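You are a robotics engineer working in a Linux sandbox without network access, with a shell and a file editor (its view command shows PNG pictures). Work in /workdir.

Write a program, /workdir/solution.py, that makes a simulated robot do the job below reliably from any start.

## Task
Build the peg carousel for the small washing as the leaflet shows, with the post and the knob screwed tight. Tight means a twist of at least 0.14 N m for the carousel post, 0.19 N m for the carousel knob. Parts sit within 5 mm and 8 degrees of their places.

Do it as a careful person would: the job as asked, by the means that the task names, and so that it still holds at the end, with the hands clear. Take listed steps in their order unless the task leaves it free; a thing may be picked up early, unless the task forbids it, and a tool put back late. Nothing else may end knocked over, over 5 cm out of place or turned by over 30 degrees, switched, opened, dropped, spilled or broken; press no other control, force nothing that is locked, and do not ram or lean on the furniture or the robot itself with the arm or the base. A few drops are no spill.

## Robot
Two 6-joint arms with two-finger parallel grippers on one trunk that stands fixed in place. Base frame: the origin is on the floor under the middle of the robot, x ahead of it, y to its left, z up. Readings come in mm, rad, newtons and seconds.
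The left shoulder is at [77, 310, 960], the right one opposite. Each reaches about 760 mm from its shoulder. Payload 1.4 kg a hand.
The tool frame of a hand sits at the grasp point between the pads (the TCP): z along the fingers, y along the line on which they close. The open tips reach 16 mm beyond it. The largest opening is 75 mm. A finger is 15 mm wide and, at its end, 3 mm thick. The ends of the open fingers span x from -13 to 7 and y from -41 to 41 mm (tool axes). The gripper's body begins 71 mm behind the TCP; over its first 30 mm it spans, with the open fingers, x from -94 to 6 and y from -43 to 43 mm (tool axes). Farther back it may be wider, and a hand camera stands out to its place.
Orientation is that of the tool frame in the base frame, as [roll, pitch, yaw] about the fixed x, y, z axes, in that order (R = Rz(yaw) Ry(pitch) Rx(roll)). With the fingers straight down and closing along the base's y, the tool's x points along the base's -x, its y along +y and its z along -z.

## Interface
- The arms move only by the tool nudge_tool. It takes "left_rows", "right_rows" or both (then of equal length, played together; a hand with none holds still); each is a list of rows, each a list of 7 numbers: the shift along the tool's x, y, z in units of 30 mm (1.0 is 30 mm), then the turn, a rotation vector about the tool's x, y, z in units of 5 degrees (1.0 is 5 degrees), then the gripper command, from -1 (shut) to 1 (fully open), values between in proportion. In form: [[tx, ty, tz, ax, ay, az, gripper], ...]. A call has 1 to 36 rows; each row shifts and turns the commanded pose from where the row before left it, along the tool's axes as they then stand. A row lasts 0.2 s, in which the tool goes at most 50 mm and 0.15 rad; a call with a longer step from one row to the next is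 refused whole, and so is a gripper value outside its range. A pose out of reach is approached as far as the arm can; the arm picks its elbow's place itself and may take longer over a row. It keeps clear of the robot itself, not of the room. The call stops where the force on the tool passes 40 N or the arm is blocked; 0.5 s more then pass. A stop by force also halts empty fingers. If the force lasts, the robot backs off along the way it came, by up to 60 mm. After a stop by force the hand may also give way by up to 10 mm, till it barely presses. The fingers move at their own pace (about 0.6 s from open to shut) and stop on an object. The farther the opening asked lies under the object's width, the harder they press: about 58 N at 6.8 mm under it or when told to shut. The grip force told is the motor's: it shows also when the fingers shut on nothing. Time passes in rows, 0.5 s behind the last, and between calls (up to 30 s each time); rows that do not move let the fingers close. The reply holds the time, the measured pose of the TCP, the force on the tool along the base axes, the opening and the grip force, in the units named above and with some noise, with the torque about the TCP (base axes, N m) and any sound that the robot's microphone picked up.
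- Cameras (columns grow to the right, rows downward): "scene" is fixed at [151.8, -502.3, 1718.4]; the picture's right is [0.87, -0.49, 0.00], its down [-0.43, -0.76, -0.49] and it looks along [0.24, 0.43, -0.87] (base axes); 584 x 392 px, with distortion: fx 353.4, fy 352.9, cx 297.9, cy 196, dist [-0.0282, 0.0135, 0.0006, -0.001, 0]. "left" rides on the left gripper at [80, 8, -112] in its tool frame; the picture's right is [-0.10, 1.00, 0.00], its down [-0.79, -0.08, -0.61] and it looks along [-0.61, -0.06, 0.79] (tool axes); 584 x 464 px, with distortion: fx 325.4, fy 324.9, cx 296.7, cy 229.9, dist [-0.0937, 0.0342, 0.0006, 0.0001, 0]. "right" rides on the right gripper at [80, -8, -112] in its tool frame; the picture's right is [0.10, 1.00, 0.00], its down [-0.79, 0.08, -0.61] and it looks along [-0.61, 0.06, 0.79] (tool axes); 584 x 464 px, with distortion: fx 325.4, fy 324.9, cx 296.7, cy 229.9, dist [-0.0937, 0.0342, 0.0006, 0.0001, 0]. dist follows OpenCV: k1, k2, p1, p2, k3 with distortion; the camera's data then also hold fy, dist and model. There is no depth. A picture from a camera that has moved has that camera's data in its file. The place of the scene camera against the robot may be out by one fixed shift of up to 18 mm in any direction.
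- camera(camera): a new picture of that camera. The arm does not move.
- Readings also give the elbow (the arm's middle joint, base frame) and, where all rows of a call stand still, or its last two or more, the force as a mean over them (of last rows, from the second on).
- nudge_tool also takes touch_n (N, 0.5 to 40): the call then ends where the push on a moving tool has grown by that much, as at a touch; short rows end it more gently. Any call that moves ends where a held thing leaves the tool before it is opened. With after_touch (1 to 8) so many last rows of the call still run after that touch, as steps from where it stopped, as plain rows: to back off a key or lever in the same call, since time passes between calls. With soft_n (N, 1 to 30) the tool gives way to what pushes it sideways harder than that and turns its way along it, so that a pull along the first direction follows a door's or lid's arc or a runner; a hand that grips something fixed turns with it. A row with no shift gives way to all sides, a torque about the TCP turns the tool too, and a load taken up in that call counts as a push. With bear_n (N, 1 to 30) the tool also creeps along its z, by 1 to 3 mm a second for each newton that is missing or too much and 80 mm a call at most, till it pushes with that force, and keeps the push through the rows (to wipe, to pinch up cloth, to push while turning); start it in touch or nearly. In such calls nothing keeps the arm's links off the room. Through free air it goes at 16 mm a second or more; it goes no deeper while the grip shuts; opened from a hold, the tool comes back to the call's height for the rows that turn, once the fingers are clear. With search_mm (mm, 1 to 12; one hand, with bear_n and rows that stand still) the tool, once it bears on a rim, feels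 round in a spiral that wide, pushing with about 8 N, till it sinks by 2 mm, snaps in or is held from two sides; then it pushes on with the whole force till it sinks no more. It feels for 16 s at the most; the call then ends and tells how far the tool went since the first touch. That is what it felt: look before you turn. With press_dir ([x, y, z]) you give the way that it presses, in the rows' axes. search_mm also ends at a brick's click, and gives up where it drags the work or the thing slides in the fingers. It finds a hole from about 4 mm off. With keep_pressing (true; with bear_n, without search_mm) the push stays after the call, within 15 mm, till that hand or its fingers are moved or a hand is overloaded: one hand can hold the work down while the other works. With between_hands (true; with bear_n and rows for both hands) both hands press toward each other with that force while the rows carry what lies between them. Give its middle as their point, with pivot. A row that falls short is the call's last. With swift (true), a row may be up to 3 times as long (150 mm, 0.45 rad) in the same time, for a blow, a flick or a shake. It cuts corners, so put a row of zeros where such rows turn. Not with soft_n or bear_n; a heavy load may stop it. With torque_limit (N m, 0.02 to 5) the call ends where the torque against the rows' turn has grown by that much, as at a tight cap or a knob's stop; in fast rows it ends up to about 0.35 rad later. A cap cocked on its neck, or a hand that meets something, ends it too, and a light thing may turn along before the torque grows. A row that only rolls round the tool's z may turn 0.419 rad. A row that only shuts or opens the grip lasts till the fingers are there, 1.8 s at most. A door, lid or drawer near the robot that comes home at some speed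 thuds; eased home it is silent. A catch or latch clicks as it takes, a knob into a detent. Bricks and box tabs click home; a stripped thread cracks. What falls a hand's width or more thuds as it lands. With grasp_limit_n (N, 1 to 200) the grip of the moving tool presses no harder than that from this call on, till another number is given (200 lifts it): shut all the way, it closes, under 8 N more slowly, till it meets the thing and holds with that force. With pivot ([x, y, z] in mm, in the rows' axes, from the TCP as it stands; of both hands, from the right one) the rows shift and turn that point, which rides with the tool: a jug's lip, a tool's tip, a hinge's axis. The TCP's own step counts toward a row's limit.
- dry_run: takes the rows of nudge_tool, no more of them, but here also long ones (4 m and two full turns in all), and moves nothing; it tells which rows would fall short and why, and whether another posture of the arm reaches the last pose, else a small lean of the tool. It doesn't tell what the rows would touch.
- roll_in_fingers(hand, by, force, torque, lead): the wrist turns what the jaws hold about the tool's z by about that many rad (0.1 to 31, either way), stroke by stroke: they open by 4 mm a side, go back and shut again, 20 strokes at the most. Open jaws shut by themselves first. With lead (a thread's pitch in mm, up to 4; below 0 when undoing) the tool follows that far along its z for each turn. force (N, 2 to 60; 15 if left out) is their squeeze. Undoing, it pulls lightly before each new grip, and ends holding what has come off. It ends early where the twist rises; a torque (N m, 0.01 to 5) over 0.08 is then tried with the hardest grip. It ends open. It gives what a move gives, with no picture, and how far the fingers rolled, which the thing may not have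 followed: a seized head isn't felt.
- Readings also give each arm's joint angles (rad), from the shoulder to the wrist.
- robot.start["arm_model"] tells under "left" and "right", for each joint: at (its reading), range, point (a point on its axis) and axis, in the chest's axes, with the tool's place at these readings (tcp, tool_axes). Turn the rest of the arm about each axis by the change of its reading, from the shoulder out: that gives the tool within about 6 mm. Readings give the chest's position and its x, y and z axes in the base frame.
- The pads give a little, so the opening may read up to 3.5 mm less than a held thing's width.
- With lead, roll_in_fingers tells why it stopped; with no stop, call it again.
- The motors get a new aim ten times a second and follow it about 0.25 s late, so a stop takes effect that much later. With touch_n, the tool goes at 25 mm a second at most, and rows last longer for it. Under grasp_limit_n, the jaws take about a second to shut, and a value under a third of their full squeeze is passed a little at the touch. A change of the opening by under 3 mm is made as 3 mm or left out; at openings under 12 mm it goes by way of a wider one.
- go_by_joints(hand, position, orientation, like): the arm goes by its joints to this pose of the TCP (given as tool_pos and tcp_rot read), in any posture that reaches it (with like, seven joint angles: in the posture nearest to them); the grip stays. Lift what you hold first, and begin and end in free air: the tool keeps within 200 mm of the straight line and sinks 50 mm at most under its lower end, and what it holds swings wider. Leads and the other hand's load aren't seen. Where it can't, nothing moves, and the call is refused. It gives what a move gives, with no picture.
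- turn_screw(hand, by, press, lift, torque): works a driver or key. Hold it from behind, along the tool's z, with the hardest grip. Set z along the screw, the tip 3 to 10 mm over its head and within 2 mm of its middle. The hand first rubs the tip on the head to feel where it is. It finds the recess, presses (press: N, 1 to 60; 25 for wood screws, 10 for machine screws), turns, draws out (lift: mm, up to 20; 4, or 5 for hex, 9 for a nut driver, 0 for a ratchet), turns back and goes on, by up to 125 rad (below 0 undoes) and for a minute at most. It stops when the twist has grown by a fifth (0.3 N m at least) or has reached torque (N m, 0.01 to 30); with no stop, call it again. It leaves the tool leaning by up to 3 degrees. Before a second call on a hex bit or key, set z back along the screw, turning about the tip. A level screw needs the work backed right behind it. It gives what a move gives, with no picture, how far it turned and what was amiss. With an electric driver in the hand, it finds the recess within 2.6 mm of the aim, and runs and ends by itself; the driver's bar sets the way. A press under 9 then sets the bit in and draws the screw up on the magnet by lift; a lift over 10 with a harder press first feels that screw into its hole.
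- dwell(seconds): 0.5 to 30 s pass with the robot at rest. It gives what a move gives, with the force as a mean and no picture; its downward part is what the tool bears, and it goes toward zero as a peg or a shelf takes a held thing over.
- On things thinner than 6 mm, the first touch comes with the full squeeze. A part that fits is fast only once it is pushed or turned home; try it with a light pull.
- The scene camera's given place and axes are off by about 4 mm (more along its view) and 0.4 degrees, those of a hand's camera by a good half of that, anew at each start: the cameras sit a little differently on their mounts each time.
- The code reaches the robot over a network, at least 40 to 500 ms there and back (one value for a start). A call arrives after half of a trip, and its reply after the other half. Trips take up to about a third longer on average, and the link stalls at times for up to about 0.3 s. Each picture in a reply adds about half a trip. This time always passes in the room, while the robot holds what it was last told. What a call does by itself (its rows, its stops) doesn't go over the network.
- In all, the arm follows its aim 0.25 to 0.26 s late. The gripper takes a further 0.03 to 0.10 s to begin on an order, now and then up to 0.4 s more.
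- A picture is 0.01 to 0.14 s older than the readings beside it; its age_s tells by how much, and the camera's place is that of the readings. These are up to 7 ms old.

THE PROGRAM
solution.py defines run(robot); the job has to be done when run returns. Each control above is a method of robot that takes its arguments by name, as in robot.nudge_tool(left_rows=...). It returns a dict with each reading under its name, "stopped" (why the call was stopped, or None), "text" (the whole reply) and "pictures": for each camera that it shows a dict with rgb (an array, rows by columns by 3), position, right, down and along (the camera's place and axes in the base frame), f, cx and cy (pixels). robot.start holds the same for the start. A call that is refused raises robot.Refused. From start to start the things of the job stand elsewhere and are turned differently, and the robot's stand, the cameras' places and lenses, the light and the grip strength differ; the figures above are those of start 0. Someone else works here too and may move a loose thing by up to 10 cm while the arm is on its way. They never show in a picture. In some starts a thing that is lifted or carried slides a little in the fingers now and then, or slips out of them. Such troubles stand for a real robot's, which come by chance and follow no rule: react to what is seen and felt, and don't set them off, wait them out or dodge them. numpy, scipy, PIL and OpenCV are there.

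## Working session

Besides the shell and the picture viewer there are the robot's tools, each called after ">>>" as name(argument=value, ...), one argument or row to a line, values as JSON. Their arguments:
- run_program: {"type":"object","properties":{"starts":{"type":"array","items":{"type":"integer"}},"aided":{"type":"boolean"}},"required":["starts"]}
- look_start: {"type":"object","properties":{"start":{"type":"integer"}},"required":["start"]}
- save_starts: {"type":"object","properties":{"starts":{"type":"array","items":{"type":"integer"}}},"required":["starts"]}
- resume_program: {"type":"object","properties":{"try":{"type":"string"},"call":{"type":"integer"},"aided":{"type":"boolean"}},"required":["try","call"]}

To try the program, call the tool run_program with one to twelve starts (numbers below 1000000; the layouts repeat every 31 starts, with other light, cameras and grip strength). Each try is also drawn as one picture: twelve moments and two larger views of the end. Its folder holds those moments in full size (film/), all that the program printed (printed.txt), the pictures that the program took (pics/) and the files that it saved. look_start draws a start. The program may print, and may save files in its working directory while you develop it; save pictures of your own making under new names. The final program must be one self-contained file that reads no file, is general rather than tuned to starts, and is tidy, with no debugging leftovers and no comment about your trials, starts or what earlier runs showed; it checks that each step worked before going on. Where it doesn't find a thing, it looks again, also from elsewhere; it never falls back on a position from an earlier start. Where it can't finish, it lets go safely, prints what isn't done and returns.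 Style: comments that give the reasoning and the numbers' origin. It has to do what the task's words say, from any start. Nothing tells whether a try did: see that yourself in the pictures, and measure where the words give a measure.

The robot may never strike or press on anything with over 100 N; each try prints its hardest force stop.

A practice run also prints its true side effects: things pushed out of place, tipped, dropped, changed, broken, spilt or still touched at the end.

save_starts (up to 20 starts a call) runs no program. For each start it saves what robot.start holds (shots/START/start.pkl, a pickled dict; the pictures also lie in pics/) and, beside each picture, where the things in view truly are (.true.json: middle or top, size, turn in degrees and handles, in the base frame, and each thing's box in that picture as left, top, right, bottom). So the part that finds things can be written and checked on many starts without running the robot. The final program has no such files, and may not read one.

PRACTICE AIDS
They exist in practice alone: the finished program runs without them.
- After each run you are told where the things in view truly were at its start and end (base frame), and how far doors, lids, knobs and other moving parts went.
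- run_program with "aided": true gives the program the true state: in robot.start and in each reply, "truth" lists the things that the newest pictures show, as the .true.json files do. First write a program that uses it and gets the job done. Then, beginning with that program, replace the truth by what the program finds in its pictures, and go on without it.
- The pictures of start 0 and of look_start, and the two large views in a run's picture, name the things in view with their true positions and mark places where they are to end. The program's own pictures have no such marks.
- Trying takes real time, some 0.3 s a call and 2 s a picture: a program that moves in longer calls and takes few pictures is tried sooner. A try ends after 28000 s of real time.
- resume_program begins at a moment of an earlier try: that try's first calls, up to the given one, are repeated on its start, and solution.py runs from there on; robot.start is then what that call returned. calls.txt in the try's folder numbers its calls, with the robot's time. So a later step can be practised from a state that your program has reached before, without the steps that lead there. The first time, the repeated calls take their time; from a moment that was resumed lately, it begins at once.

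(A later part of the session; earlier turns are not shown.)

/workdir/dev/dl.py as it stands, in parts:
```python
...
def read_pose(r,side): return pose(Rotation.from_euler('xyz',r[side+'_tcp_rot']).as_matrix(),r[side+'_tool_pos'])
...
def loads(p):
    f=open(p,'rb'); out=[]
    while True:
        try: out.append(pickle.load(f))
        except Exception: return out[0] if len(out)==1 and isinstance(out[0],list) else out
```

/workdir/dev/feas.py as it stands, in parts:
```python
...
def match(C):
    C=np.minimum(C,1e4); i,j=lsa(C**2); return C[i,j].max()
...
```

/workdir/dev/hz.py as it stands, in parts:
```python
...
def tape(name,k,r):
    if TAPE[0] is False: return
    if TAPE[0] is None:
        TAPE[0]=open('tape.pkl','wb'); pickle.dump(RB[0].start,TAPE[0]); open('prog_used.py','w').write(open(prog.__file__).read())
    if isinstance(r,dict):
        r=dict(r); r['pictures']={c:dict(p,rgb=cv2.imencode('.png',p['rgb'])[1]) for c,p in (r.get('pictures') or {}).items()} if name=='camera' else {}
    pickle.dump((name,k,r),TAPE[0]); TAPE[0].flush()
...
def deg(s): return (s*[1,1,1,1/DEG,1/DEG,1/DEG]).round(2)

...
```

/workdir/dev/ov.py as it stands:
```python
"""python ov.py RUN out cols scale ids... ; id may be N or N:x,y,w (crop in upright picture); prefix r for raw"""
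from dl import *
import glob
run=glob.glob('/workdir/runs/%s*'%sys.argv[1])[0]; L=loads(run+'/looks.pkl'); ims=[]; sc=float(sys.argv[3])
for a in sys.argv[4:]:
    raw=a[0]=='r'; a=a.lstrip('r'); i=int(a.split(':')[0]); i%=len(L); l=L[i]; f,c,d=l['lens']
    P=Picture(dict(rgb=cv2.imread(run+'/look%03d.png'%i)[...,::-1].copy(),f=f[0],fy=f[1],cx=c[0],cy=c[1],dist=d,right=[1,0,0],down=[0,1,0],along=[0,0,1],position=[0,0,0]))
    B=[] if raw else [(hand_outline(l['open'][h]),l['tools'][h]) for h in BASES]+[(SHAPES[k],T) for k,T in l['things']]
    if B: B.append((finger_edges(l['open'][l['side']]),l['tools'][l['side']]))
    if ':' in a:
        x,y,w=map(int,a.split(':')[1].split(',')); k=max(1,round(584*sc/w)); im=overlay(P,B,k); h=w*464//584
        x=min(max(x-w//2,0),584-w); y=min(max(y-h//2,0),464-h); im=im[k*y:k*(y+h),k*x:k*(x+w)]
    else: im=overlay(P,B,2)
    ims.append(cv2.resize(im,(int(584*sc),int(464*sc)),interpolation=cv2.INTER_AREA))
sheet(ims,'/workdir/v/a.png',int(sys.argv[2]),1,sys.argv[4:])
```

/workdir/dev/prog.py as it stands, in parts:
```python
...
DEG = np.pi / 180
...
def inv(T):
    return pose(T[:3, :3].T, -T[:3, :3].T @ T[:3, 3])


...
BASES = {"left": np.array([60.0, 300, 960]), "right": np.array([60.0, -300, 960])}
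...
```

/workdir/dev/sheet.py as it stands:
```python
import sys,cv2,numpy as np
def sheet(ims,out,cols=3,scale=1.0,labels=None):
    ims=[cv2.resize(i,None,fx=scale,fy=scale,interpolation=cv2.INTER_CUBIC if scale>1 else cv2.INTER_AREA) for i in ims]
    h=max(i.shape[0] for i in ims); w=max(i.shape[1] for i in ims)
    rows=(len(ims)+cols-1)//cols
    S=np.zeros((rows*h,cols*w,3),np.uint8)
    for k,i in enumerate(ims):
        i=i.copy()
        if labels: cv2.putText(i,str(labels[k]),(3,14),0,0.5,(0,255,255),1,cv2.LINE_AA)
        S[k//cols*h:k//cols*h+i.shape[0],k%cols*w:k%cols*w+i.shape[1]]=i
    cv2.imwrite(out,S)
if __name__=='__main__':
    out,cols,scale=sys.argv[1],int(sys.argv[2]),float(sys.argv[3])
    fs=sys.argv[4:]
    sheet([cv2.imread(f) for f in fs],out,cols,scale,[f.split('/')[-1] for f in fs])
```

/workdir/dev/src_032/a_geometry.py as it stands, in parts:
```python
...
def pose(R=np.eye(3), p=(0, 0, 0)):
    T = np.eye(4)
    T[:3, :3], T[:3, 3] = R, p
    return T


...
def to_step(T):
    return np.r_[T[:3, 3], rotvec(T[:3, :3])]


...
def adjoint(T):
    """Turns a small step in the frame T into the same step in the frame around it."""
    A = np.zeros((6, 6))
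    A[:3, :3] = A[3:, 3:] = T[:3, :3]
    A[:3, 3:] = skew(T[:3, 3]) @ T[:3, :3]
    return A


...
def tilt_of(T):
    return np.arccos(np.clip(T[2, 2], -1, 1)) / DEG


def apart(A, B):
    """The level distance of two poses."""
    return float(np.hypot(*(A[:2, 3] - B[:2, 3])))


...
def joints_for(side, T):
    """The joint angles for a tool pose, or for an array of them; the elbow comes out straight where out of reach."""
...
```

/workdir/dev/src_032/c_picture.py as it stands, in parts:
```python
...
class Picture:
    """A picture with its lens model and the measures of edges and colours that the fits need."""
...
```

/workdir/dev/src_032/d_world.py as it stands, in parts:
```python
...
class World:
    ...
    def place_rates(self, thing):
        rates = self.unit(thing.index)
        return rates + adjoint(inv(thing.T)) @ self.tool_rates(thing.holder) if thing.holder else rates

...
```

```bash
cd /workdir/dev; cat > t12.py <<'EOF'
from dl import *
import collections
S=collections.defaultdict(list)
for run in (0,1,4,9,13,20):
    T=loads('/workdir/runs/032_start%d/tape.pkl'%run); st=T[0]
    mount={s:inv(read_pose(st,s))@Picture(st['pictures'][s]).given for s in BASES}; last=None
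    for i in range(1,len(T)):
        nm,k,r=T[i]
        if isinstance(r,str): continue
        if nm!='camera':
            s=k.get('hand') or ('left' if 'left_rows' in k else 'right'); dt=r['time_s']-(last[2]['time_s'] if last and last[3]==i-1 else np.nan); last=(nm,s,r,i,dt); continue
        if last and k['camera']==last[1] and i-last[3]<=2:
            s=last[1]; p=r['pictures'][s]; u,_,v=np.linalg.svd(np.array([p['right'],p['down'],p['along']],float).T)
            A=pose(u@v,p['position'])@inv(mount[s]); B=read_pose(last[2],s); op=last[2][s+'_opening']
            load='none' if last[2][s+'_grasp_force']<5 else 'post' if 11<op<15 else 'other'
            S[last[0],load,i-last[3]].append(np.r_[np.abs(joints_for(s,A)-joints_for(s,B))/DEG,np.linalg.norm(A[:3,3]-B[:3,3]),last[4]])
for k in sorted(S):
    a=np.array(S[k]); print(k,len(a),'median',np.nanmedian(a,0).round(2),'90%',np.nanpercentile(a,90,0).round(2))
EOF
python3 t12.py 2>/dev/null | cut -c1-200; grep -n "def \|dwell" ../runs/030_start1/printed.txt | head -3
```

```text
('go_by_joints', 'none', 1) 73 median [0.08 0.16 0.25 0.38 0.2  0.24 1.76 0.9 ] 90% [0.18 0.36 0.58 0.84 0.52 0.52 3.43 1.3 ]
('go_by_joints', 'other', 1) 320 median [0.1  0.09 0.13 0.61 0.29 0.36 2.03 1.1 ] 90% [0.21 0.29 0.35 0.9  0.49 0.63 3.22 1.3 ]
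('go_by_joints', 'other', 2) 118 median [0.1  0.09 0.15 0.78 0.34 0.47 2.69 1.1 ] 90% [0.21 0.31 0.35 1.04 0.54 0.72 3.63 1.3 ]
('go_by_joints', 'post', 1) 3 median [0.01 0.16 0.14 0.23 0.22 0.1  1.91 0.9 ] 90% [0.03 0.33 0.34 0.31 0.22 0.15 2.32 0.9 ]
('go_by_joints', 'post', 2) 76 median [0.09 0.44 0.66 0.62 0.34 0.27 2.46 0.9 ] 90% [0.18 0.72 1.35 1.18 0.71 0.48 3.9  1.25]
('nudge_tool', 'none', 1) 514 median [0.08 0.12 0.14 0.15 0.07 0.12 1.11 2.25] 90% [0.2  0.33 0.47 0.35 0.23 0.33 1.93 5.8 ]
('nudge_tool', 'none', 2) 30 median [0.09 0.08 0.15 0.41 0.08 0.12 1.56 1.5 ] 90% [0.19 0.23 0.24 0.56 0.2  0.29 2.38 1.72]
('nudge_tool', 'other', 1) 57 median [0.1  0.16 0.26 0.21 0.06 0.12 1.28 1.8 ] 90% [0.19 0.32 0.51 0.48 0.14 0.24 1.94 2.17]
('nudge_tool', 'other', 2) 2 median [0.09 0.18 0.3  0.16 0.18 0.1  1.49 2.1 ] 90% [0.15 0.25 0.33 0.19 0.26 0.17 1.78 2.1 ]
('nudge_tool', 'post', 1) 9 median [0.02 0.22 0.28 0.14 0.05 0.04 0.82 2.35] 90% [0.09 0.49 0.77 0.35 0.21 0.09 2.46 2.75]
```

```bash
cd /workdir/dev; cat > t12.py <<'EOF'
from dl import *
import collections
S=collections.defaultdict(list); shown=0
for run in (0,1,4,9,13,20):
    T=loads('/workdir/runs/032_start%d/tape.pkl'%run); st=T[0]
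    mount={s:inv(read_pose(st,s))@Picture(st['pictures'][s]).given for s in BASES}
    for i in range(2,len(T)-4):
        nm,k,r=T[i]
        if nm!='go_by_joints' or isinstance(r,str) or T[i-1][0]!='nudge_tool': continue
        s=k['hand']; cmd=joints_for(s,pose(Rotation.from_euler('xyz',k['orientation']).as_matrix(),k['position'])); q0=joints_for(s,read_pose(T[i-1][2],s))
        way=np.sign(cmd-q0); 
        if np.abs(cmd-q0).max()<2*DEG: continue
        op=r[s+'_opening']; load='none' if r[s+'_grasp_force']<5 else 'post' if 11<op<15 else 'other'
        if load=='post': continue
        row=[(cmd-joints_for(s,read_pose(r,s)))*way/DEG]; j=i+1; ts=[0]
        while j<len(T) and j<i+6:
            n2,k2,r2=T[j]
            if n2=='camera':
                if k2['camera']==s:
                    p=r2['pictures'][s]; u,_,v=np.linalg.svd(np.array([p['right'],p['down'],p['along']],float).T)
                    S['pic',j-i].append((cmd-joints_for(s,pose(u@v,p['position'])@inv(mount[s])))*way/DEG)
                    if shown<2: shown+=1; print(r2['taken'],r['time_s'],r2['text'][:200])
            elif s+'_rows' in k2 or k2.get('hand')==s: break
            elif not isinstance(r2,str): S['other call',0].append((cmd-joints_for(s,read_pose(r2,s)))*way/DEG)
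            j+=1
        S['reply',0].append(row[0])
for k in sorted(S):
    a=np.array(S[k]); print(k,len(a),'median lag',np.median(a,0).round(2),'sd',a.std(0).round(2))
print(T[[i for i in range(1,len(T)) if T[i][0]=='go_by_joints'][5]][2]['text'][:300])
EOF
python3 t12.py 2>/dev/null | cut -c1-260
```

```text
 76.6 taken
 94.8 taken
('other call', 0) 8 median lag [0.09 0.22 0.13 0.68 0.37 0.56] sd [0.05 0.06 0.13 0.2  0.12 0.09]
('pic', 1) 383 median lag [0.09 0.21 0.15 0.67 0.58 0.62] sd [0.14 0.18 0.24 0.36 0.22 0.2 ]
('pic', 2) 118 median lag [0.08 0.2  0.11 0.53 0.53 0.53] sd [0.14 0.2  0.18 0.37 0.24 0.17]
('reply', 0) 609 median lag [0.1  0.3  0.27 1.32 0.88 0.98] sd [0.09 0.18 0.21 0.34 0.18 0.14]
time_s: 136.8
left_tool_pos: [332.0, 290.6, 805.2]
left_tcp_rot: [-2.702, 0.019, -2.864]
left_contact_force: [0.5, 0.2, 0.8]
left_ft_torque: [0.05, 0.07, 0.04]
left_opening: 2.2
left_grasp_force: 59.4
left_joint angles: [-0.236, 0.374, 0.0, 2.208, 0.524, 1.133, 0.045]
left_elbow: [172.7, 327.0, 1205
```

```bash
cd /workdir/dev; awk '/fitting the peg/{f=1} f' ../runs/032_start9/log.txt | grep -v "TEXT.*touch\|CHECKP" | sed 's/arrive \([a-z]*\) .*miss/arrive \1 miss/' | head -64 | cut -c1-150
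```

```text
[810 1446s] ===== fitting the peg
[810 1446s] plan 27.36 left peg grasp 10 spin 0 2
[813 1452s] look 250 left peg t 0.77/2.7 peg 0.83/0.1 peg 0.82/0.1 peg 0.86/0.1 peg 0.46(c0.6)/0.0 peg 0.84/0.1
[815 1454s] arrive left miss [-0.3  2.3 -1. ]
[816 1454s] look 251 left peg t 0.77/0.6 peg 0.84/0.1 peg 0.87/0.1 peg 0.88/0.1 peg 0.38(c0.6)/0.0 peg 0.92/0.1
[820 1459s] look 252 left peg t 0.81/1.6 peg* 0.85/1.7 peg 0.65/0.2 peg 0.91/0.1 peg 0.85/0.2 peg 0.93/0.1
[820 1459s] in hand [-1.23 -0.25 -0.38  1.14 -0.09 -1.63]
[822 1472s] view [-0.1   0.97 -0.21]
[823 1472s] look 253 right fing 0.76/0.0 hub 0.63(c0.3)/3.1 disc 0.27/0.5 arm 0.45/3.9 arm 0.67/2.1 arm 0.50/0.3 knob 0.70/0.1 peg* 0.89/1.6 arm 0.20/
[824 1472s] look 254 left dish 0.83/1.9 disc 0.41/0.6 hub 0.71/0.2 arm 0.60/0.7 arm 0.54/0.3 peg* 0.82/0.4 arm 0.82/0.4 arm 0.37/0.3
[824 1472s] carried [-2.63  4.16 58.99]
[826 1474s] arrive left miss [-2.3 -0.3 -0.2]
[827 1474s] look 255 right fing 0.75/0.0 hub 0.62(c0.4)/0.9 disc 0.25/0.3 arm 0.37/2.5 arm 0.69/0.2 arm 0.51/0.2 knob 0.70/0.0 peg* 0.89/1.9 arm 0.21/
[828 1474s] look 256 left dish 0.90/2.8 disc 0.41/0.5 hub 0.74/0.2 foot 0.80(c0.0)/0.5 arm 0.62/0.3 arm 0.55/0.1 peg* 0.82/0.2 arm 0.27/0.1
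[828 1474s] hover [ 1.17  0.3  52.89]
[830 1477s] arrive left miss [-0.1 -0.  -0.1]
[831 1477s] look 257 left dish 0.89/2.5 disc 0.41/0.5 hub 0.71/0.1 foot 0.82(c0.0)/0.5 arm 0.64/0.3 arm 0.55/0.1 peg* 0.85/0.1 arm 0.28/0.1
[831 1477s] hover [ 0.92  0.8  53.19]
[833 1480s] arrive left miss [ 0.3 -0.7 -0.6]
[834 1480s] look 258 left dish 0.89/1.0 disc 0.44/0.5 hub 0.73/0.1 foot 0.83(c0.0)/0.4 arm 0.61/0.3 arm 0.58/0.2 peg* 0.79/0.1 arm 0.28/0.0
[834 1480s] hover [ 2.6   0.84 53.07]
[836 1482s] arrive left miss [ 0.6 -0.4 -0.5]
[837 1482s] look 259 left dish 0.90/1.3 disc 0.40/0.4 hub 0.76/0.0 foot 0.85(c0.0)/0.4 arm 0.62/0.2 arm 0.58/0.2 peg* 0.81/0.1 arm 0.30/0.0
[837 1482s] hover [ 1.67  0.9  53.06]
[839 1484s] arrive left miss [-0.8 -0.2  0.6]
[841 1485s] look 260 right fing 0.76/0.0 hub 0.65(c0.2)/0.6 disc 0.29/0.1 arm 0.25/0.2 arm 0.73/1.8 arm 0.48/0.2 knob 0.64/0.1 peg* 0.93/1.5 arm 0.26/
[841 1485s] probe [ 0.15  0.68 49.8 ] [0.5, 0.6, 9.5]
[844 1488s] arrive left miss [0.1 0.3 0.1]
[845 1488s] look 261 right fing 0.77/0.0 hub 0.66(c0.0)/0.9 disc 0.26/0.2 arm 0.26/0.7 arm 0.78/2.8 arm 0.53/0.4 knob 0.70/0.2 peg* 0.90/2.2 arm 0.23/
[846 1488s] look 262 left dish 0.86/2.9 disc 0.36/0.2 foot 0.79(c0.0)/0.4 hub 0.68(c0.5)/0.2 arm 0.65/0.4 arm 0.53/0.8 peg* 0.82/0.7 arm 0.78/0.2
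[846 1488s] hover [ 1.56 -0.42 50.49]
[848 1491s] arrive left miss [ 0.7 -0.6  0.1]
[849 1491s] look 263 left dish 0.87/0.9 disc 0.39/0.4 foot 0.82(c0.0)/0.4 hub 0.68/0.2 arm 0.66/0.3 arm 0.53/0.2 peg* 0.83/0.3 arm 0.82/0.1
[849 1491s] hover [ 1.71  0.18 52.94]
[851 1494s] arrive left miss [-0.5 -0.3 -0.4]
[852 1494s] look 264 left dish 0.87/1.2 disc 0.41/0.4 foot 0.81(c0.0)/0.4 hub 0.69/0.1 arm 0.64/0.3 arm 0.55/0.1 peg* 0.85/0.2 arm 0.82/0.1
[852 1494s] hover [ 1.72  0.52 52.68]
[854 1496s] arrive left miss [ 0.7 -0.9 -0.3]
[855 1496s] look 265 left dish 0.89/1.1 disc 0.39/0.3 foot 0.77(c0.0)/0.4 hub 0.72/0.1 arm 0.64/0.2 arm 0.52/0.1 peg* 0.83/0.1 arm 0.82/0.1
[855 1496s] hover [ 2.57  0.68 52.82]
[857 1498s] arrive left miss [-2.4  0.   1.1]
[859 1499s] look 266 right fing 0.77/0.0 hub 0.59(c0.3)/1.7 disc 0.34/0.2 arm 0.28/0.2 arm 0.76/2.3 arm 0.44/0.1 knob 0.54/0.2 peg* 0.86/1.4 arm 0.36/
[859 1499s] probe [-2.31 -2.06 50.38] [-0.6, 1.2, 10.8]
[861 1504s] view [ 0.36  0.81 -0.47]
[863 1505s] arrive left miss [-2.8 -0.3 -0.2]
[864 1505s] look 267 right fing 0.78/0.0 disc 0.74/3.8 hub 0.35(c0.0)/0.1 arm 0.68/5.1 arm 0.16/0.3 knob 0.33/0.1 peg* 0.88/1.9 arm 0.33/1.6 arm 0.12/
[865 1505s] look 268 left dish 0.83/2.7 foot 0.79(c0.0)/0.4 disc 0.36/0.2 hub 0.70/0.2 arm 0.61/1.8 arm 0.57/1.6 arm 0.77/0.2 peg* 0.83/1.1
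[865 1505s] hover [-2.57 -1.84 50.11]
[867 1508s] arrive left miss [ 0.6 -0.   0.1]
[868 1508s] look 269 left dish 0.87/1.3 disc 0.41/0.5 hub 0.71/0.2 foot 0.82(c0.0)/0.4 arm 0.66/0.4 arm 0.59/0.1 arm 0.79/0.1 peg* 0.85/0.3
[868 1508s] hover [ 3.17  1.47 53.45]
[870 1510s] arrive left miss [ 0.8  0.1 -0.4]
[871 1510s] look 270 left dish 0.88/1.0 disc 0.38/0.4 hub 0.71/0.1 arm 0.59/0.3 arm 0.67/0.2 arm t 0.61/0.2 arm 0.79/0.1 peg* 0.81/0.2
[871 1510s] hover [ 3.67  2.55 52.54]
[873 1513s] arrive left miss [ 0.8 -0.8 -0.3]
[874 1513s] look 271 left dish 0.87/0.9 disc 0.41/0.6 hub 0.69/0.1 arm 0.57/0.2 arm 0.67/0.2 arm t 0.61/0.0 arm 0.78/0.1 peg* 0.81/0.1
[874 1513s] hover [ 4.28  1.99 52.94]
[876 1515s] arrive left miss [-2.3 -0.   1.6]
[878 1516s] look 272 right fing 0.79/0.0 disc 0.66/1.7 hub 0.37(c0.0)/0.1 arm 0.65/1.0 knob 0.37/0.1 arm 0.19/0.0 peg* 0.78/2.6 arm 0.52/0.1 arm 0.16/
[878 1516s] probe [-0.06  0.89 49.15] [-1.2, 1.1, 10.3]
[881 1520s] arrive left miss [-1.1  0.2 -0.4]
[882 1520s] look 273 right fing 0.78/0.0 disc 0.80/1.6 hub 0.35/0.0 arm 0.68/3.7 knob 0.28/0.1 arm 0.18/0.2 peg* 0.86/0.3 arm 0.40/1.3 arm 0.16/0.0
[883 1520s] look 274 left dish 0.85/1.8 disc 0.41/0.5 foot 0.77(c0.0)/0.4 hub 0.73/0.1 arm 0.65/1.6 arm 0.60/0.8 arm 0.75/0.1 peg* 0.83/0.5
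[883 1520s] hover [-2.14 -2.21 49.45]
```

```bash
cd /workdir/dev; python3 ov.py 032_start9 3 1 253 257 267 260:292,230,200 257:292,280,200 272:292,260,200
```

```text
(no output)
```

View /workdir/v/a.png

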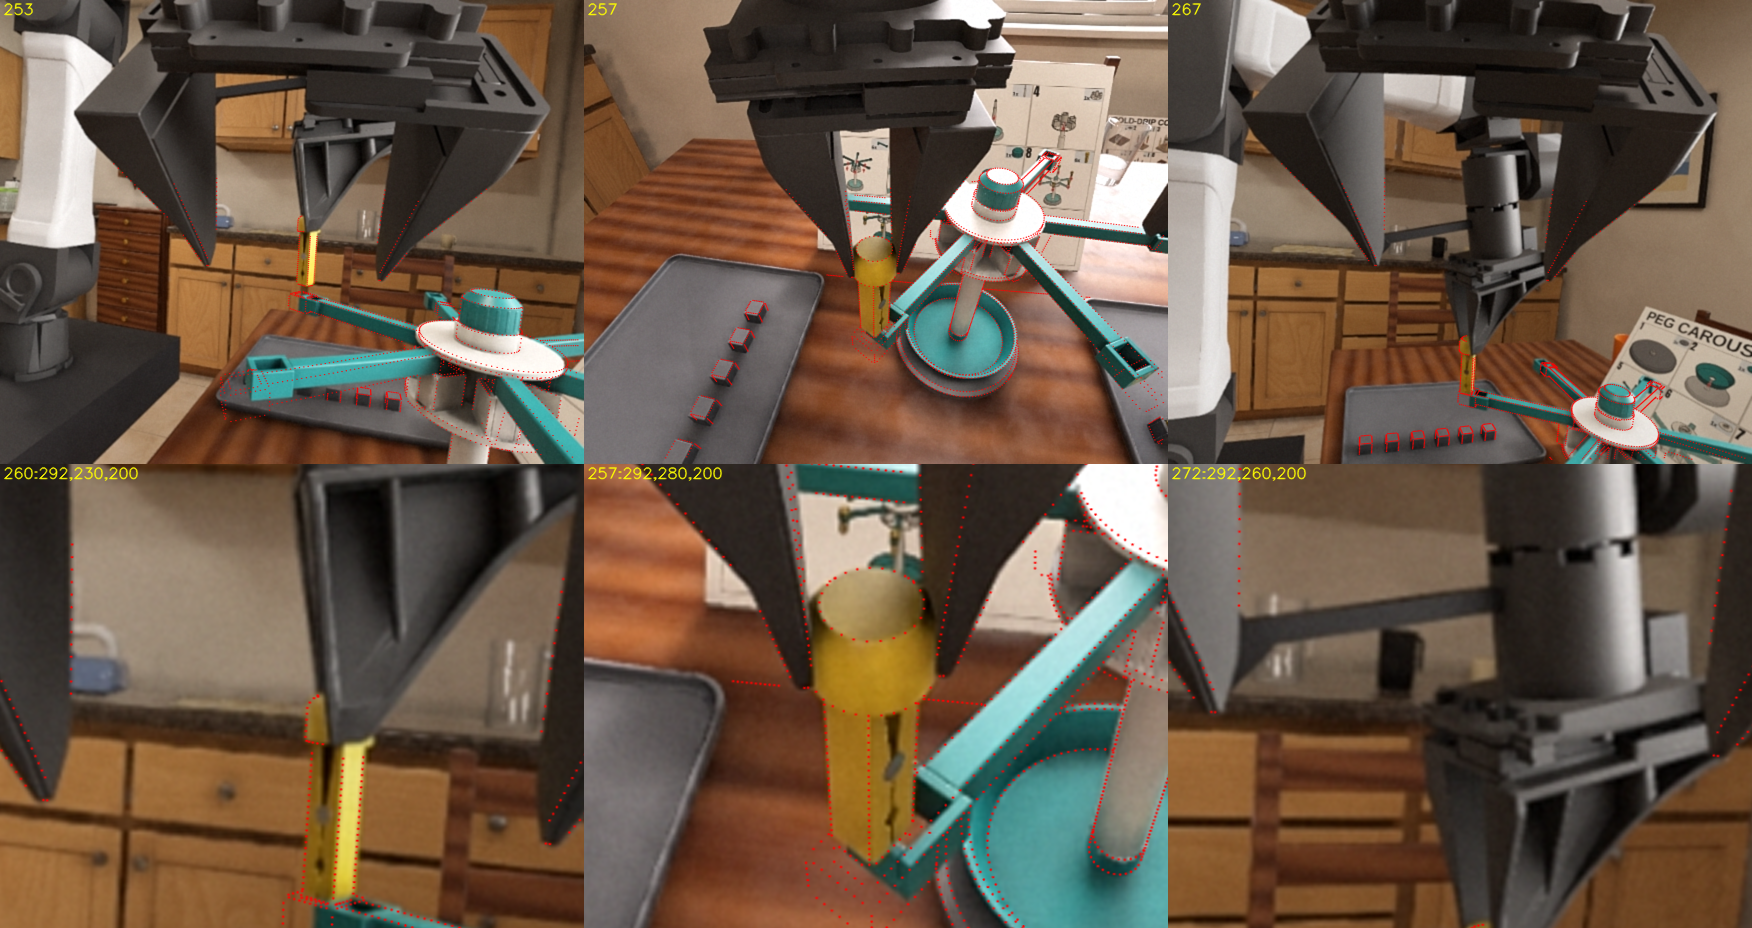

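```bash
cd /workdir/dev; cat > t13.py <<'EOF'
import sys,glob
from hz import *
for f in sorted(glob.glob('/workdir/runs/%s*/ck_*.pkl'%sys.argv[1])):
    if len(sys.argv)>2 and not any(f.endswith('ck_%s.pkl'%a) for a in sys.argv[2:]): continue
    M,n=pickle.load(open(f,'rb')); W=M.world; foot=W.one('foot').T; F=at(*foot[:3,3]); print(f.split('/')[-1],n,'foot',foot[:3,3].round(1),'tilt %.1f'%tilt_of(foot))
    for t in W.things:
        if not t.fitted or t.holder: continue
        R=W.place_rates(t)-adjoint(inv(t.T)@foot)@W.place_rates(W.one('foot')); sd=deg(np.sqrt(np.diag(R@W.cov@R.T)))
        if t.kind=='arm':
            hub=W.one('hub').T; S=min((hub@T@at(-TENON_X,0,4) for T in SOCKETS),key=lambda S:apart(S,t.T)); P=at(TENON_X,0,11); print('   arm',deg(to_step(inv(S@P)@t.T@P)).round(1),sd.round(1))
        else: print('  ',t.kind,(t.T[:3,3]-foot[:3,3]).round(1),'tilt %.1f'%tilt_of(t.T),sd.round(1))
    for s in BASES: print('  ',s,'off',(W.errors[s][:6]/DEG).round(1),'shift',W.errors[s][6:9].round(0),'seat',deg(W.errors[s][15:21]).round(1))
EOF
ls ../runs/032_start9/ck*; python3 t13.py 032_start9 03 09 11t 11 | cut -c1-150
```

```text
../runs/032_start9/ck_00.pkl
../runs/032_start9/ck_00f.pkl
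../runs/032_start9/ck_01.pkl
../runs/032_start9/ck_02.pkl
../runs/032_start9/ck_02t.pkl
../runs/032_start9/ck_03.pkl
../runs/032_start9/ck_04.pkl
../runs/032_start9/ck_05.pkl
../runs/032_start9/ck_06.pkl
../runs/032_start9/ck_07.pkl
../runs/032_start9/ck_08.pkl
../runs/032_start9/ck_09.pkl
../runs/032_start9/ck_10.pkl
../runs/032_start9/ck_11.pkl
../runs/032_start9/ck_11t.pkl
../runs/032_start9/ck_12.pkl
../runs/032_start9/ck_end.pkl
ck_03.pkl 283 foot [455.3 231.3 755. ] tilt 0.0
   dish [ 0.5 -0.4 19.8] tilt 0.1 [0.  0.  0.1 0.  0.  0. ]
   post [ 0.4 -0.4 23.9] tilt 0.1 [0.1 0.1 0.2 0.  0.  0. ]
   hub [  1.1  -0.8 173.9] tilt 0.2 [0.2 0.2 0.2 0.1 0.1 0.2]
   left off [-0.4 -0.3  0.1  0.8  1.1  2.1] shift [ 0. 10. -2.] seat [-0.2 -0.3 -6.6 -0.2  0.3  0.1]
   right off [-0.2 -0.2  0.1  1.6 -1.8 -0.8] shift [ 1. 15.  2.] seat [ 2.2 -2.8  0.5  0.3  0.4 -0.2]
ck_09.pkl 585 foot [456.1 229.6 755. ] tilt 0.0
   dish [ 0.5 -0.3 19.9] tilt 0.0 [0.  0.  0.1 0.  0.  0. ]
   post [ 0.8 -0.5 23.4] tilt 0.0 [0.1 0.  0.1 0.  0.  0. ]
   hub [  1.1  -0.6 174. ] tilt 0.6 [0.1 0.1 0.1 0.  0.  0.2]
   arm [0.3 0.5 0.4 1.4 2.2 0.1] [0.2 0.4 0.1 0.4 0.1 0.3]
   arm [-0.1 -0.6 -0.  -0.7  3.4  0. ] [0.1 0.3 0.1 0.2 0.1 0.2]
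   arm [ 0.1 -0.2 -0.1  0.2  2.6  0.7] [0.2 0.4 0.2 0.3 0.1 0.2]
   arm [-0.3  0.8  0.   0.7  3.4 -0.2] [0.2 0.4 0.2 0.4 0.2 0.2]
   arm [-0.   0.   0.2  0.1  2.7  0.2] [0.1 0.3 0.1 0.2 0.1 0.2]
   arm [-0.3  0.4  0.4  0.9  2.4  0.8] [0.2 0.4 0.1 0.3 0.1 0.3]
   left off [-0.7 -0.5  0.4  0.6  1.3  2.2] shift [ 2.  9. -2.] seat [ 0.4 -0.3 -6.5 -0.2  0.1  0. ]
   right off [-0.1  0.3 -0.5  2.  -1.7 -0.8] shift [ 1. 12.  0.] seat [ 2.5 -2.9  0.5  0.3  0.4 -0.2]
ck_11.pkl 810 foot [466.5 248.4 755. ] tilt 0.0
   disc [  2.   -0.4 212.8] tilt 0.1 [0.1 0.1 0.1 0.  0.  0.2]
   dish [ 0.5 -0.3 19.9] tilt 0.0 [0. 0. 0. 0. 0. 0.]
   post [ 0.8 -0.6 23.3] tilt 0.1 [0.  0.  0.1 0.  0.  0. ]
   hub [  0.   -0.1 173.9] tilt 0.6 [0.3 0.2 0.1 0.  0.  0.3]
   arm [11.9 -1.7  0.8 -2.4  3.6  2.2] [0.4 0.7 0.8 0.5 0.7 0.6]
   arm [11.7 -2.4  0.1  0.6  3.5  0.3] [0.3 0.6 0.1 0.2 0.1 0.3]
   arm [12.2 -1.8  0.1 -3.4  5.   6.5] [0.4 0.7 0.3 0.8 0.3 0.5]
   arm [11.5 -1.9 -0.1  0.3  3.2  0.2] [0.3 0.6 0.1 0.1 0.1 0.3]
   knob [  1.3  -0.7 225.3] tilt 0.1 [0.2 0.2 0.2 0.1 0.1 0.1]
   arm [11.4 -1.8 -1.1  1.6  5.1 -5.8] [0.4 0.7 0.3 0.7 0.3 0.5]
   arm [11.7 -0.9 -0.3 -0.2  2.3 -0.8] [0.5 1.  1.4 0.6 1.4 1. ]
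   left off [-0.9 -0.6  0.4  0.6  1.3  2.3] shift [ 2. 10. -2.] seat [ 0.5 -0.1 -6.6 -0.1  0.   0.1]
   right off [-0.3  0.3 -0.6  2.1 -1.6 -0.8] shift [ 0. 13.  0.] seat [ 2.5 -2.9  0.5  0.3  0.3 -0.2]
ck_11t.pkl 658 foot [455.3 229.7 755. ] tilt 0.0
   disc [  2.2  -0.5 212.9] tilt 0.2 [0.1 0.1 0.1 0.1 0.1 0.2]
   dish [ 0.5 -0.3 19.9] tilt 0.0 [0.  0.  0.1 0.  0.  0. ]
   post [ 0.8 -0.6 23.4] tilt 0.1 [0.  0.  0.1 0.  0.  0. ]
   hub [  1.2  -0.6 174. ] tilt 0.6 [0.1 0.1 0.1 0.  0.  0.3]
   arm [-0.   0.5  0.4  1.2  2.4  0.2] [0.2 0.5 0.1 0.4 0.1 0.3]
   arm [-0.1 -0.4 -0.3  0.1  3.6  0.1] [0.2 0.5 0.1 0.3 0.2 0.3]
   arm [0.2 0.2 0.  0.8 3.  0.4] [0.2 0.5 0.2 0.2 0.2 0.3]
   arm [-0.4  0.3 -0.1 -0.4  3.3  0.1] [0.2 0.5 0.1 0.3 0.1 0.3]
   knob [  1.   -1.3 232.2] tilt 0.7 [0.3 0.3 0.3 0.5 0.5 0. ]
   arm [-0.1 -0.   0.4 -0.   2.8  0. ] [0.2 0.4 0.1 0.2 0.1 0.3]
   arm [-0.2  0.4  0.5  0.4  2.2  0. ] [0.1 0.5 0.1 0.2 0.1 0.3]
   left off [-0.7 -0.6  0.4  0.6  1.3  2.2] shift [ 2.  9. -2.] seat [ 0.4 -0.3 -6.5 -0.1  0.1  0. ]
   right off [-0.1  0.3 -0.6  2.1 -1.7 -0.8] shift [ 1. 12.  0.] seat [ 2.5 -2.9  0.5  0.3  0.3 -0.2]
```

```bash
cd /workdir/dev; for s in 1 9 20; do echo "--- $s"; grep "strokes\|stroke \|height\|TROUBLE\|start thread\|===== tight" ../runs/032_start$s/log.txt | awk '/tightening/{f=1} /TROUBLE the (arm|peg|hub|disc)/{next} f' | sed 's/stopped in row \([0-9]*\).*measured one/STOP\1/; s/\[[0-9]* \([0-9]*\)s\]/\1/' | awk '/height/{printf "  h%s %s %s",$3,$4,$5;next}{printf "\n%s",$0}' | cut -c1-140 | head -48; done
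```

```text
--- 1

311 ===== tightening the post
311 strokes left 0 72.11 -107.89
348 stroke 179.51 False False [-0.15, 0.31, 0.07] [1.9, -0.4, 0.1]  h[382.2 196.25 783.47]
373 stroke 359.03 False False [-0.36, 0.12, 0.03] [3.3, 1.0, 0.2]  h[382.84 195.98 782.59]
394 stroke 538.44 False False [-0.38, -0.03, 0.06] [2.2, 0.2, -0.5]  h[385.66 196.19 781.82]
416 stroke 717.15 False False [-0.29, 0.04, 0.02] [1.5, 2.1, 0.2]  h[389.76 196.75 781.2
439 stroke 896.5 False False [-0.22, -0.01, 0.05] [3.3, 0.9, -0.5]  h[393.83 196.73 780.2
462 stroke 1075.5 False False [-0.15, -0.01, 0.05] [3.8, 1.9, -0.7]  h[398.46 196.68 779.35]
483 stroke 1254.56 False False [-0.12, -0.01, 0.09] [3.1, -0.3, 0.0]  h[405.44 195.86 778.39]
505 stroke 1434.19 False False [-0.19, 0.15, 0.07] [4.9, 1.3, -0.8]  h[416.72 192.83 777.64]
519 stroke 1451.38 True False [-0.21, -0.23, -0.03] [2.4, 1.3, 2.5]  h[416.17 193.5 778.61]
530 stroke 1451.9 False STOP5 [-0.17, -0.03, 0.07] [-2.2, 1.1, 0.8]
1239 TROUBLE there is no clear way for the hand
1412 TROUBLE no place for the arm comes within reach
--- 9

215 ===== tightening the post
215 strokes left 0 87.68 -92.32
243 stroke 179.6 False False [-0.01, 0.36, 0.09] [5.2, 0.3, 1.2]  h[387.4 285.1 783.57]
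262 stroke 359.34 False False [-0.1, 0.33, 0.03] [3.8, 0.2, 0.2]  h[388.71 285.14 783.12]
280 stroke 539.15 False False [-0.06, 0.11, 0.04] [2.5, 1.0, 0.6]  h[389.94 284.54 782.64]
299 stroke 718.85 False False [-0.2, 0.35, 0.01] [3.6, 1.0, 0.4]  h[390.73 284.52 782.12]
317 stroke 898.14 False False [-0.21, -0.13, 0.03] [2.1, 1.6, -0.1]  h[392.03 284.62 781.51]
336 stroke 1077.67 False False [-0.24, -0.08, 0.05] [2.4, 1.5, 0.0]  h[393.85 285.27 780.76]
354 stroke 1257.7 False False [0.09, 0.5, 0.04] [4.5, -0.3, -0.3]  h[396.62 282.45 780.13]
373 stroke 1437.12 False False [-0.13, -0.09, 0.03] [2.8, 2.2, -1.1]  h[398.18 282.57 779.47]
391 stroke 1597.69 True False [0.03, 0.11, -0.19] [-1.5, 1.3, -3.8]  h[422.76 281.36 779.01]
407 stroke 1625.82 False None [-0.43, 0.07, 0.28] [4.0, 2.8, 7.5]  h[432.25 282.8 779.13]
424 stroke 1804.52 False False [0.09, 0.12, 0.13] [2.7, -2.3, 0.7]  h[452.04 271.26 778.94]
443 stroke 1983.18 False False [-0.2, 0.45, 0.28] [4.2, -2.0, 5.1]
444 TROUBLE the carousel isn't where it was
453 ===== tightening the post
453 strokes left 5 82.13 -97.87
474 stroke 2157.0 True False [0.24, 0.13, -0.14] [-2.9, -0.5, -0.2]
476 TROUBLE the carousel isn't where it was
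484 ===== tightening the post
484 strokes left 5 79.2 -100.8
506 stroke 2311.7 True False [-0.07, -0.18, -0.11] [-4.4, 2.1, 0.3]  h[455.56 231.94 779.6
519 stroke 2317.71 False STOP10 [-0.02, 0.07, 0.0] [0.9, 0.5, 0.1]
1016 start thread 76
1024 ===== tightening the knob
1024 strokes left 35 61.75 -82.25
1048 stroke 143.14 False False [0.04, 0.25, 0.07] [-3.2, -1.3, -2.0]  h[456.12 230.69 987.12]
1064 stroke 286.22 False False [0.21, 0.18, 0.03] [-2.1, -2.4, -0.8]  h[455.76 231.36 986.73]
1084 stroke 429.71 False False [-0.02, 0.2, 0.03] [-2.5, -2.6, -2.1]  h[455.45 231.35 986.27]
1105 stroke 573.21 False False [-0.11, 0.23, 0.06] [-2.0, -1.4, -1.2]  h[455.37 231.56 985.65]
1121 stroke 716.41 False False [0.05, 0.3, 0.08] [-1.2, -1.9, 0.6]  h[455.58 231.74 985.28]
1131 stroke 730.96 True False [0.07, 0.12, -0.08] [-2.5, 2.0, -2.6]  h[456.31 228.78 985.1
1146 stroke 759.83 False None [-0.22, -0.06, 0.05] [-5.4, 1.0, 3.6]  h[454.92 229.01 984.96]
1161 stroke 902.91 False False [-0.05, 0.25, 0.06] [-2.7, -0.3, -5.5]  h[455.09 230.49 984.44]
1180 stroke 1046.04 False False [-0.01, 0.2, 0.08] [-2.0, -1.8, -3.5]  h[456.28 230.62 983.77]
1195 stroke 1189.05 False False [-0.15, 0.34, 0.06] [-1.1, -0.6, -2.1]  h[456.92 232.85 983.35]
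1215 stroke 1331.68 False False [-0.05, 0.34, 0.02] [-2.7, -0.1, -2.1]  h[456.98 234.01 982.96]
1230 stroke 1474.94 False False [0.04, 0.18, 0.02] [-2.8, -2.2, -3.5]  h[457.04 234.81 982.46]
1245 stroke 1618.63 False False [0.18, 0.07, 0.06] [-3.2, -3.7, -2.9]  h[456.68 235.07 982.04]
1260 stroke 1761.86 False False [0.19, 0.05, 0.06] [-3.1, -3.5, -4.1]  h[455.28 234.58 981.49]
1276 stroke 1905.29 False False [0.14, 0.04, 0.08] [-3.7, -3.4, -4.1]  h[450.26 233.89 980.85]
1292 stroke 2047.6 False False [-0.04, 0.43, 0.09] [-0.9, 0.8, -1.2]  h[455.61 237.87 980.7
1308 stroke 2189.11 False False [0.1, 0.27, 0.63] [-1.1, 0.6, 1.7]  h[460.34 239.19 980.56]
1322 stroke 2329.92 False False [0.14, 0.1, 0.5] [-2.3, -0.8, -2.5]  h[461.81 237.37 980.39]
1332 stroke 2331.41 True False [-0.01, -0.33, -0.32] [-3.6, 2.9, 0.4]  h[462.58 237.15 980.56]
1348 stroke 2358.57 False None [0.14, 0.12, 0.36] [-2.1, -0.4, 7.5]  h[460.32 238.06 980.77]
1363 stroke 2501.06 False False [0.07, 0.47, 0.11] [-1.5, -1.0, -2.2]  h[462.39 240.96 981.1
--- 20

365 ===== tightening the post
365 strokes left 0 76.74 -103.26
400 stroke 179.47 False False [-0.1, 0.23, 0.06] [3.3, 1.4, 1.1]  h[353.16 230.2 784.42]
420 stroke 359.16 False False [-0.15, 0.37, 0.05] [3.8, 1.4, -0.4]  h[353.53 229.3 783.44]
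444 stroke 538.9 False False [-0.22, 0.45, 0.05] [3.7, 1.4, 1.1]  h[354.49 228.11 782.58]
466 stroke 718.18 False False [-0.19, 0.42, 0.05] [3.5, 0.9, 0.6]  h[354.92 227.12 781.72]
486 stroke 898.38 False False [-0.18, 0.36, 0.03] [2.6, 1.4, 0.3]  h[356.15 225.01 781.01]
506 stroke 1078.28 False False [-0.22, 0.43, 0.03] [3.7, 1.0, -0.2]  h[357.06 223.26 780.4
527 stroke 1258.37 False False [-0.2, 0.49, 0.05] [4.3, 1.8, 2.2]  h[358.38 221.14 779.67]
548 stroke 1438.37 False False [-0.2, 0.42, 0.05] [3.3, 1.0, 0.2]  h[359.23 219.57 779.03]
569 stroke 1617.66 False False [-0.16, 0.46, 0.21] [3.0, -3.0, 5.3]  h[362.8 201.36 778.53]
591 stroke 1796.71 False False [-0.21, 0.63, 0.24] [2.9, -5.1, 6.9]
592 TROUBLE the carousel isn't where it was
603 ===== tightening the post
603 strokes left 0 67.8 -112.2
618 stroke 1798.96 True False [0.13, 0.2, -0.19] [3.8, -0.8, 2.5]  h[362.26 177.66 779.4
636 stroke 1814.32 False STOP22 [-0.11, -0.16, 0.03] [-1.0, -0.6, 1.3]
1750 TROUBLE there is no room for the hand
2186 start thread 100
2198 ===== tightening the knob
2198 strokes left 10 56.66 -105.34
2220 stroke 161.38 False False [0.1, 0.63, 0.05] [0.6, -1.4, 2.5]  h[367.02 180.83 987.33]
2240 stroke 323.01 False False [0.0, -0.18, 0.06] [0.7, -1.6, 1.1]  h[367.51 182.04 986.88]
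2260 stroke 484.35 False False [0.19, 0.29, 0.03] [-0.6, -1.4, 1.8]  h[367.86 182.87 986.43]
2279 stroke 646.04 False False [0.08, -0.29, 0.05] [-3.6, -0.5, 0.8]  h[367.6 182.59 985.97]
2299 stroke 807.46 False False [-0.01, -0.28, 0.08] [-2.8, -0.6, 0.3]  h[365.07 181.45 984.04]
2319 stroke 968.94 False False [0.06, 0.47, 0.08] [-1.6, -0.5, 0.5]  h[363.9 181.6 983.57]
2338 stroke 1130.61 False False [0.1, 0.41, 0.07] [2.1, -1.1, 0.3]  h[364.77 182.36 983.12]
2358 stroke 1292.19 False False [-0.13, 0.31, 0.04] [4.0, 0.0, 3.3]  h[364.14 181.69 982.67]
2379 stroke 1453.78 False False [0.19, 0.49, 0.05] [0.5, 0.8, -0.8]  h[366.05 181.21 982.23]
2398 stroke 1615.19 False False [0.05, 0.11, 0.05] [1.4, -1.8, 4.5]  h[366.71 181.81 981.78]
2417 stroke 1776.65 False False [0.08, 0.51, 0.07] [-1.5, -1.0, 2.0]  h[366.71 181.25 981.33]
2437 stroke 1938.16 False False [-0.03, -0.34, 0.06] [0.0, -2.0, -0.1]  h[364.68 181.2 981.13]
2458 stroke 2097.05 True False [0.08, 0.2, -0.15] [0.5, -0.4, 0.7]  h[364.8 180.24 981.13]
2477 stroke 2124.95 False None [-0.32, 0.13, 0.15] [0.6, 1.0, 6.0]  h[364.15 178.73 980.82]
2495 stroke 2283.86 False False [-0.14, -0.05, 0.48] [-2.3, -0.1, -0.3]  h[362.57 176.17 980.82]
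2515 stroke 2442.97 False False [0.03, -0.04, 0.47] [-2.5, 1.5, 0.6]
2516 TROUBLE the carousel isn't where it was
2532 ===== tightening the knob
2532 strokes left 5 68.45 -111.55
2562 stroke 2621.1 False False [-0.06, -0.09, 0.48] [0.4, -0.7, 0.4]  h[361.18 184.71 981.05]
2583 stroke 2798.41 False False [0.07, -0.04, 0.43] [2.3, -0.2, 0.1]  h[358.41 187.89 980.6
2604 stroke 2975.04 False False [-0.13, -0.1, 0.54] [1.8, 0.4, 0.8]  h[356.77 191.1 979.98]
2626 stroke 3151.45 False False [-0.04, -0.09, 0.58] [2.1, -0.6, 0.7]  h[353.29 192.93 979.42]
2646 stroke 3328.3 False False [-0.03, -0.07, 0.58] [1.2, -0.8, 0.9]  h[353.52 195.96 979.42]
2648 TROUBLE the knob doesn't get tight
2657 ===== tightening the knob
```

```bash
cd /workdir/dev; cat > t14.py <<'EOF'
import sys,re,glob
from dl import *
run=glob.glob('/workdir/runs/%s*'%sys.argv[1])[0]; T=loads(run+'/tape.pkl'); a,b=map(float,sys.argv[2:4])
for l in open(run+'/log.txt'):
    m=re.match(r'\[(\d+) (\d+)s\] (.*)',l)
    if m and a<=float(m[2])<=b and m[3].startswith(('look','height')):
        tr={t['name']:t for t in T[int(m[1])][2].get('truth',[])}; f=lambda n:'%s %s y%s t%s'%(n[-4:],tr[n]['centre'],tr[n]['yaw'],tr[n]['tilt']) if n in tr else ''
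        print(m[2],m[3][:90] if m[3][0]=='l' else m[3]+' '+f('carousel foot')+' '+f('carousel post')+' '+f('carousel knob')+' '+f('carousel hub'))
EOF
python3 t14.py 032_start1 311 540 | cut -c1-200; python3 t14.py 032_start9 1250 1450 | grep height| cut -c1-220
```

```text
315 look 81 left fing 0.73/0.0 dish 0.82/1.3 hub 0.60/2.5 foot 0.68(c0.0)/0.3 arm 0.72/2.1 arm
319 look 82 left fing 0.66/0.0 dish 0.83/0.3 hub 0.60/1.4 foot 0.68(c0.0)/0.2 arm 0.75/0.6 arm
322 look 83 left fing 0.76/0.0 dish 0.88/1.2 foot 0.71/0.1 peg 0.82/1.2 peg 0.84/0.2
322 look 84 left fing 0.76/0.0 dish 0.87/0.2 foot 0.71/0.0 peg 0.80/0.1 peg 0.83/0.1
1262 height [455.28 234.58 981.49] foot [456.0, 225.0, 771.0] y67.0 t0    hub [456.0, 226.0, 953.0] y63.0 t0
1277 height [450.26 233.89 980.85] foot [452.0, 225.0, 771.0] y64.0 t0    hub [452.0, 225.0, 953.0] y-55.0 t0
1293 height [455.61 237.87 980.7 ] foot [458.0, 231.0, 771.0] y48.0 t0    hub [459.0, 231.0, 953.0] y-146.0 t0
1308 height [460.34 239.19 980.56] foot [462.0, 232.0, 771.0] y-41.0 t0    hub [462.0, 232.0, 953.0] y119.0 t0
1324 height [461.81 237.37 980.39] foot [464.0, 231.0, 771.0] y-85.0 t0    hub [464.0, 231.0, 953.0] y-18.0 t0
1335 height [462.58 237.15 980.56] foot [462.0, 230.0, 771.0] y-86.0 t0    hub [462.0, 230.0, 953.0] y-19.0 t0
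1349 height [460.32 238.06 980.77] foot [461.0, 231.0, 771.0] y-88.0 t0    hub [461.0, 231.0, 953.0] y-22.0 t0
1364 height [462.39 240.96 981.1 ] foot [464.0, 232.0, 771.0] y148.0 t0    hub [463.0, 232.0, 953.0] y-148.0 t0
1380 height [462.44 245.18 980.77] foot [463.0, 238.0, 771.0] y16.0 t0    hub [464.0, 237.0, 953.0] y79.0 t0
1391 height [461.65 241.94 980.64] foot [461.0, 234.0, 771.0] y11.0 t0    hub [461.0, 234.0, 953.0] y75.0 t0
1406 height [467.32 249.43 980.71] foot [469.0, 244.0, 771.0] y-14.0 t0    hub [469.0, 244.0, 953.0] y48.0 t0
1421 height [469.95 250.52 980.57] foot [471.0, 244.0, 771.0] y-154.0 t0    hub [471.0, 244.0, 953.0] y-93.0 t0
1432 height [468.91 248.19 980.46] foot [468.0, 240.0, 771.0] y-155.0 t0    hub [468.0, 240.0, 953.0] y-94.0 t0
```

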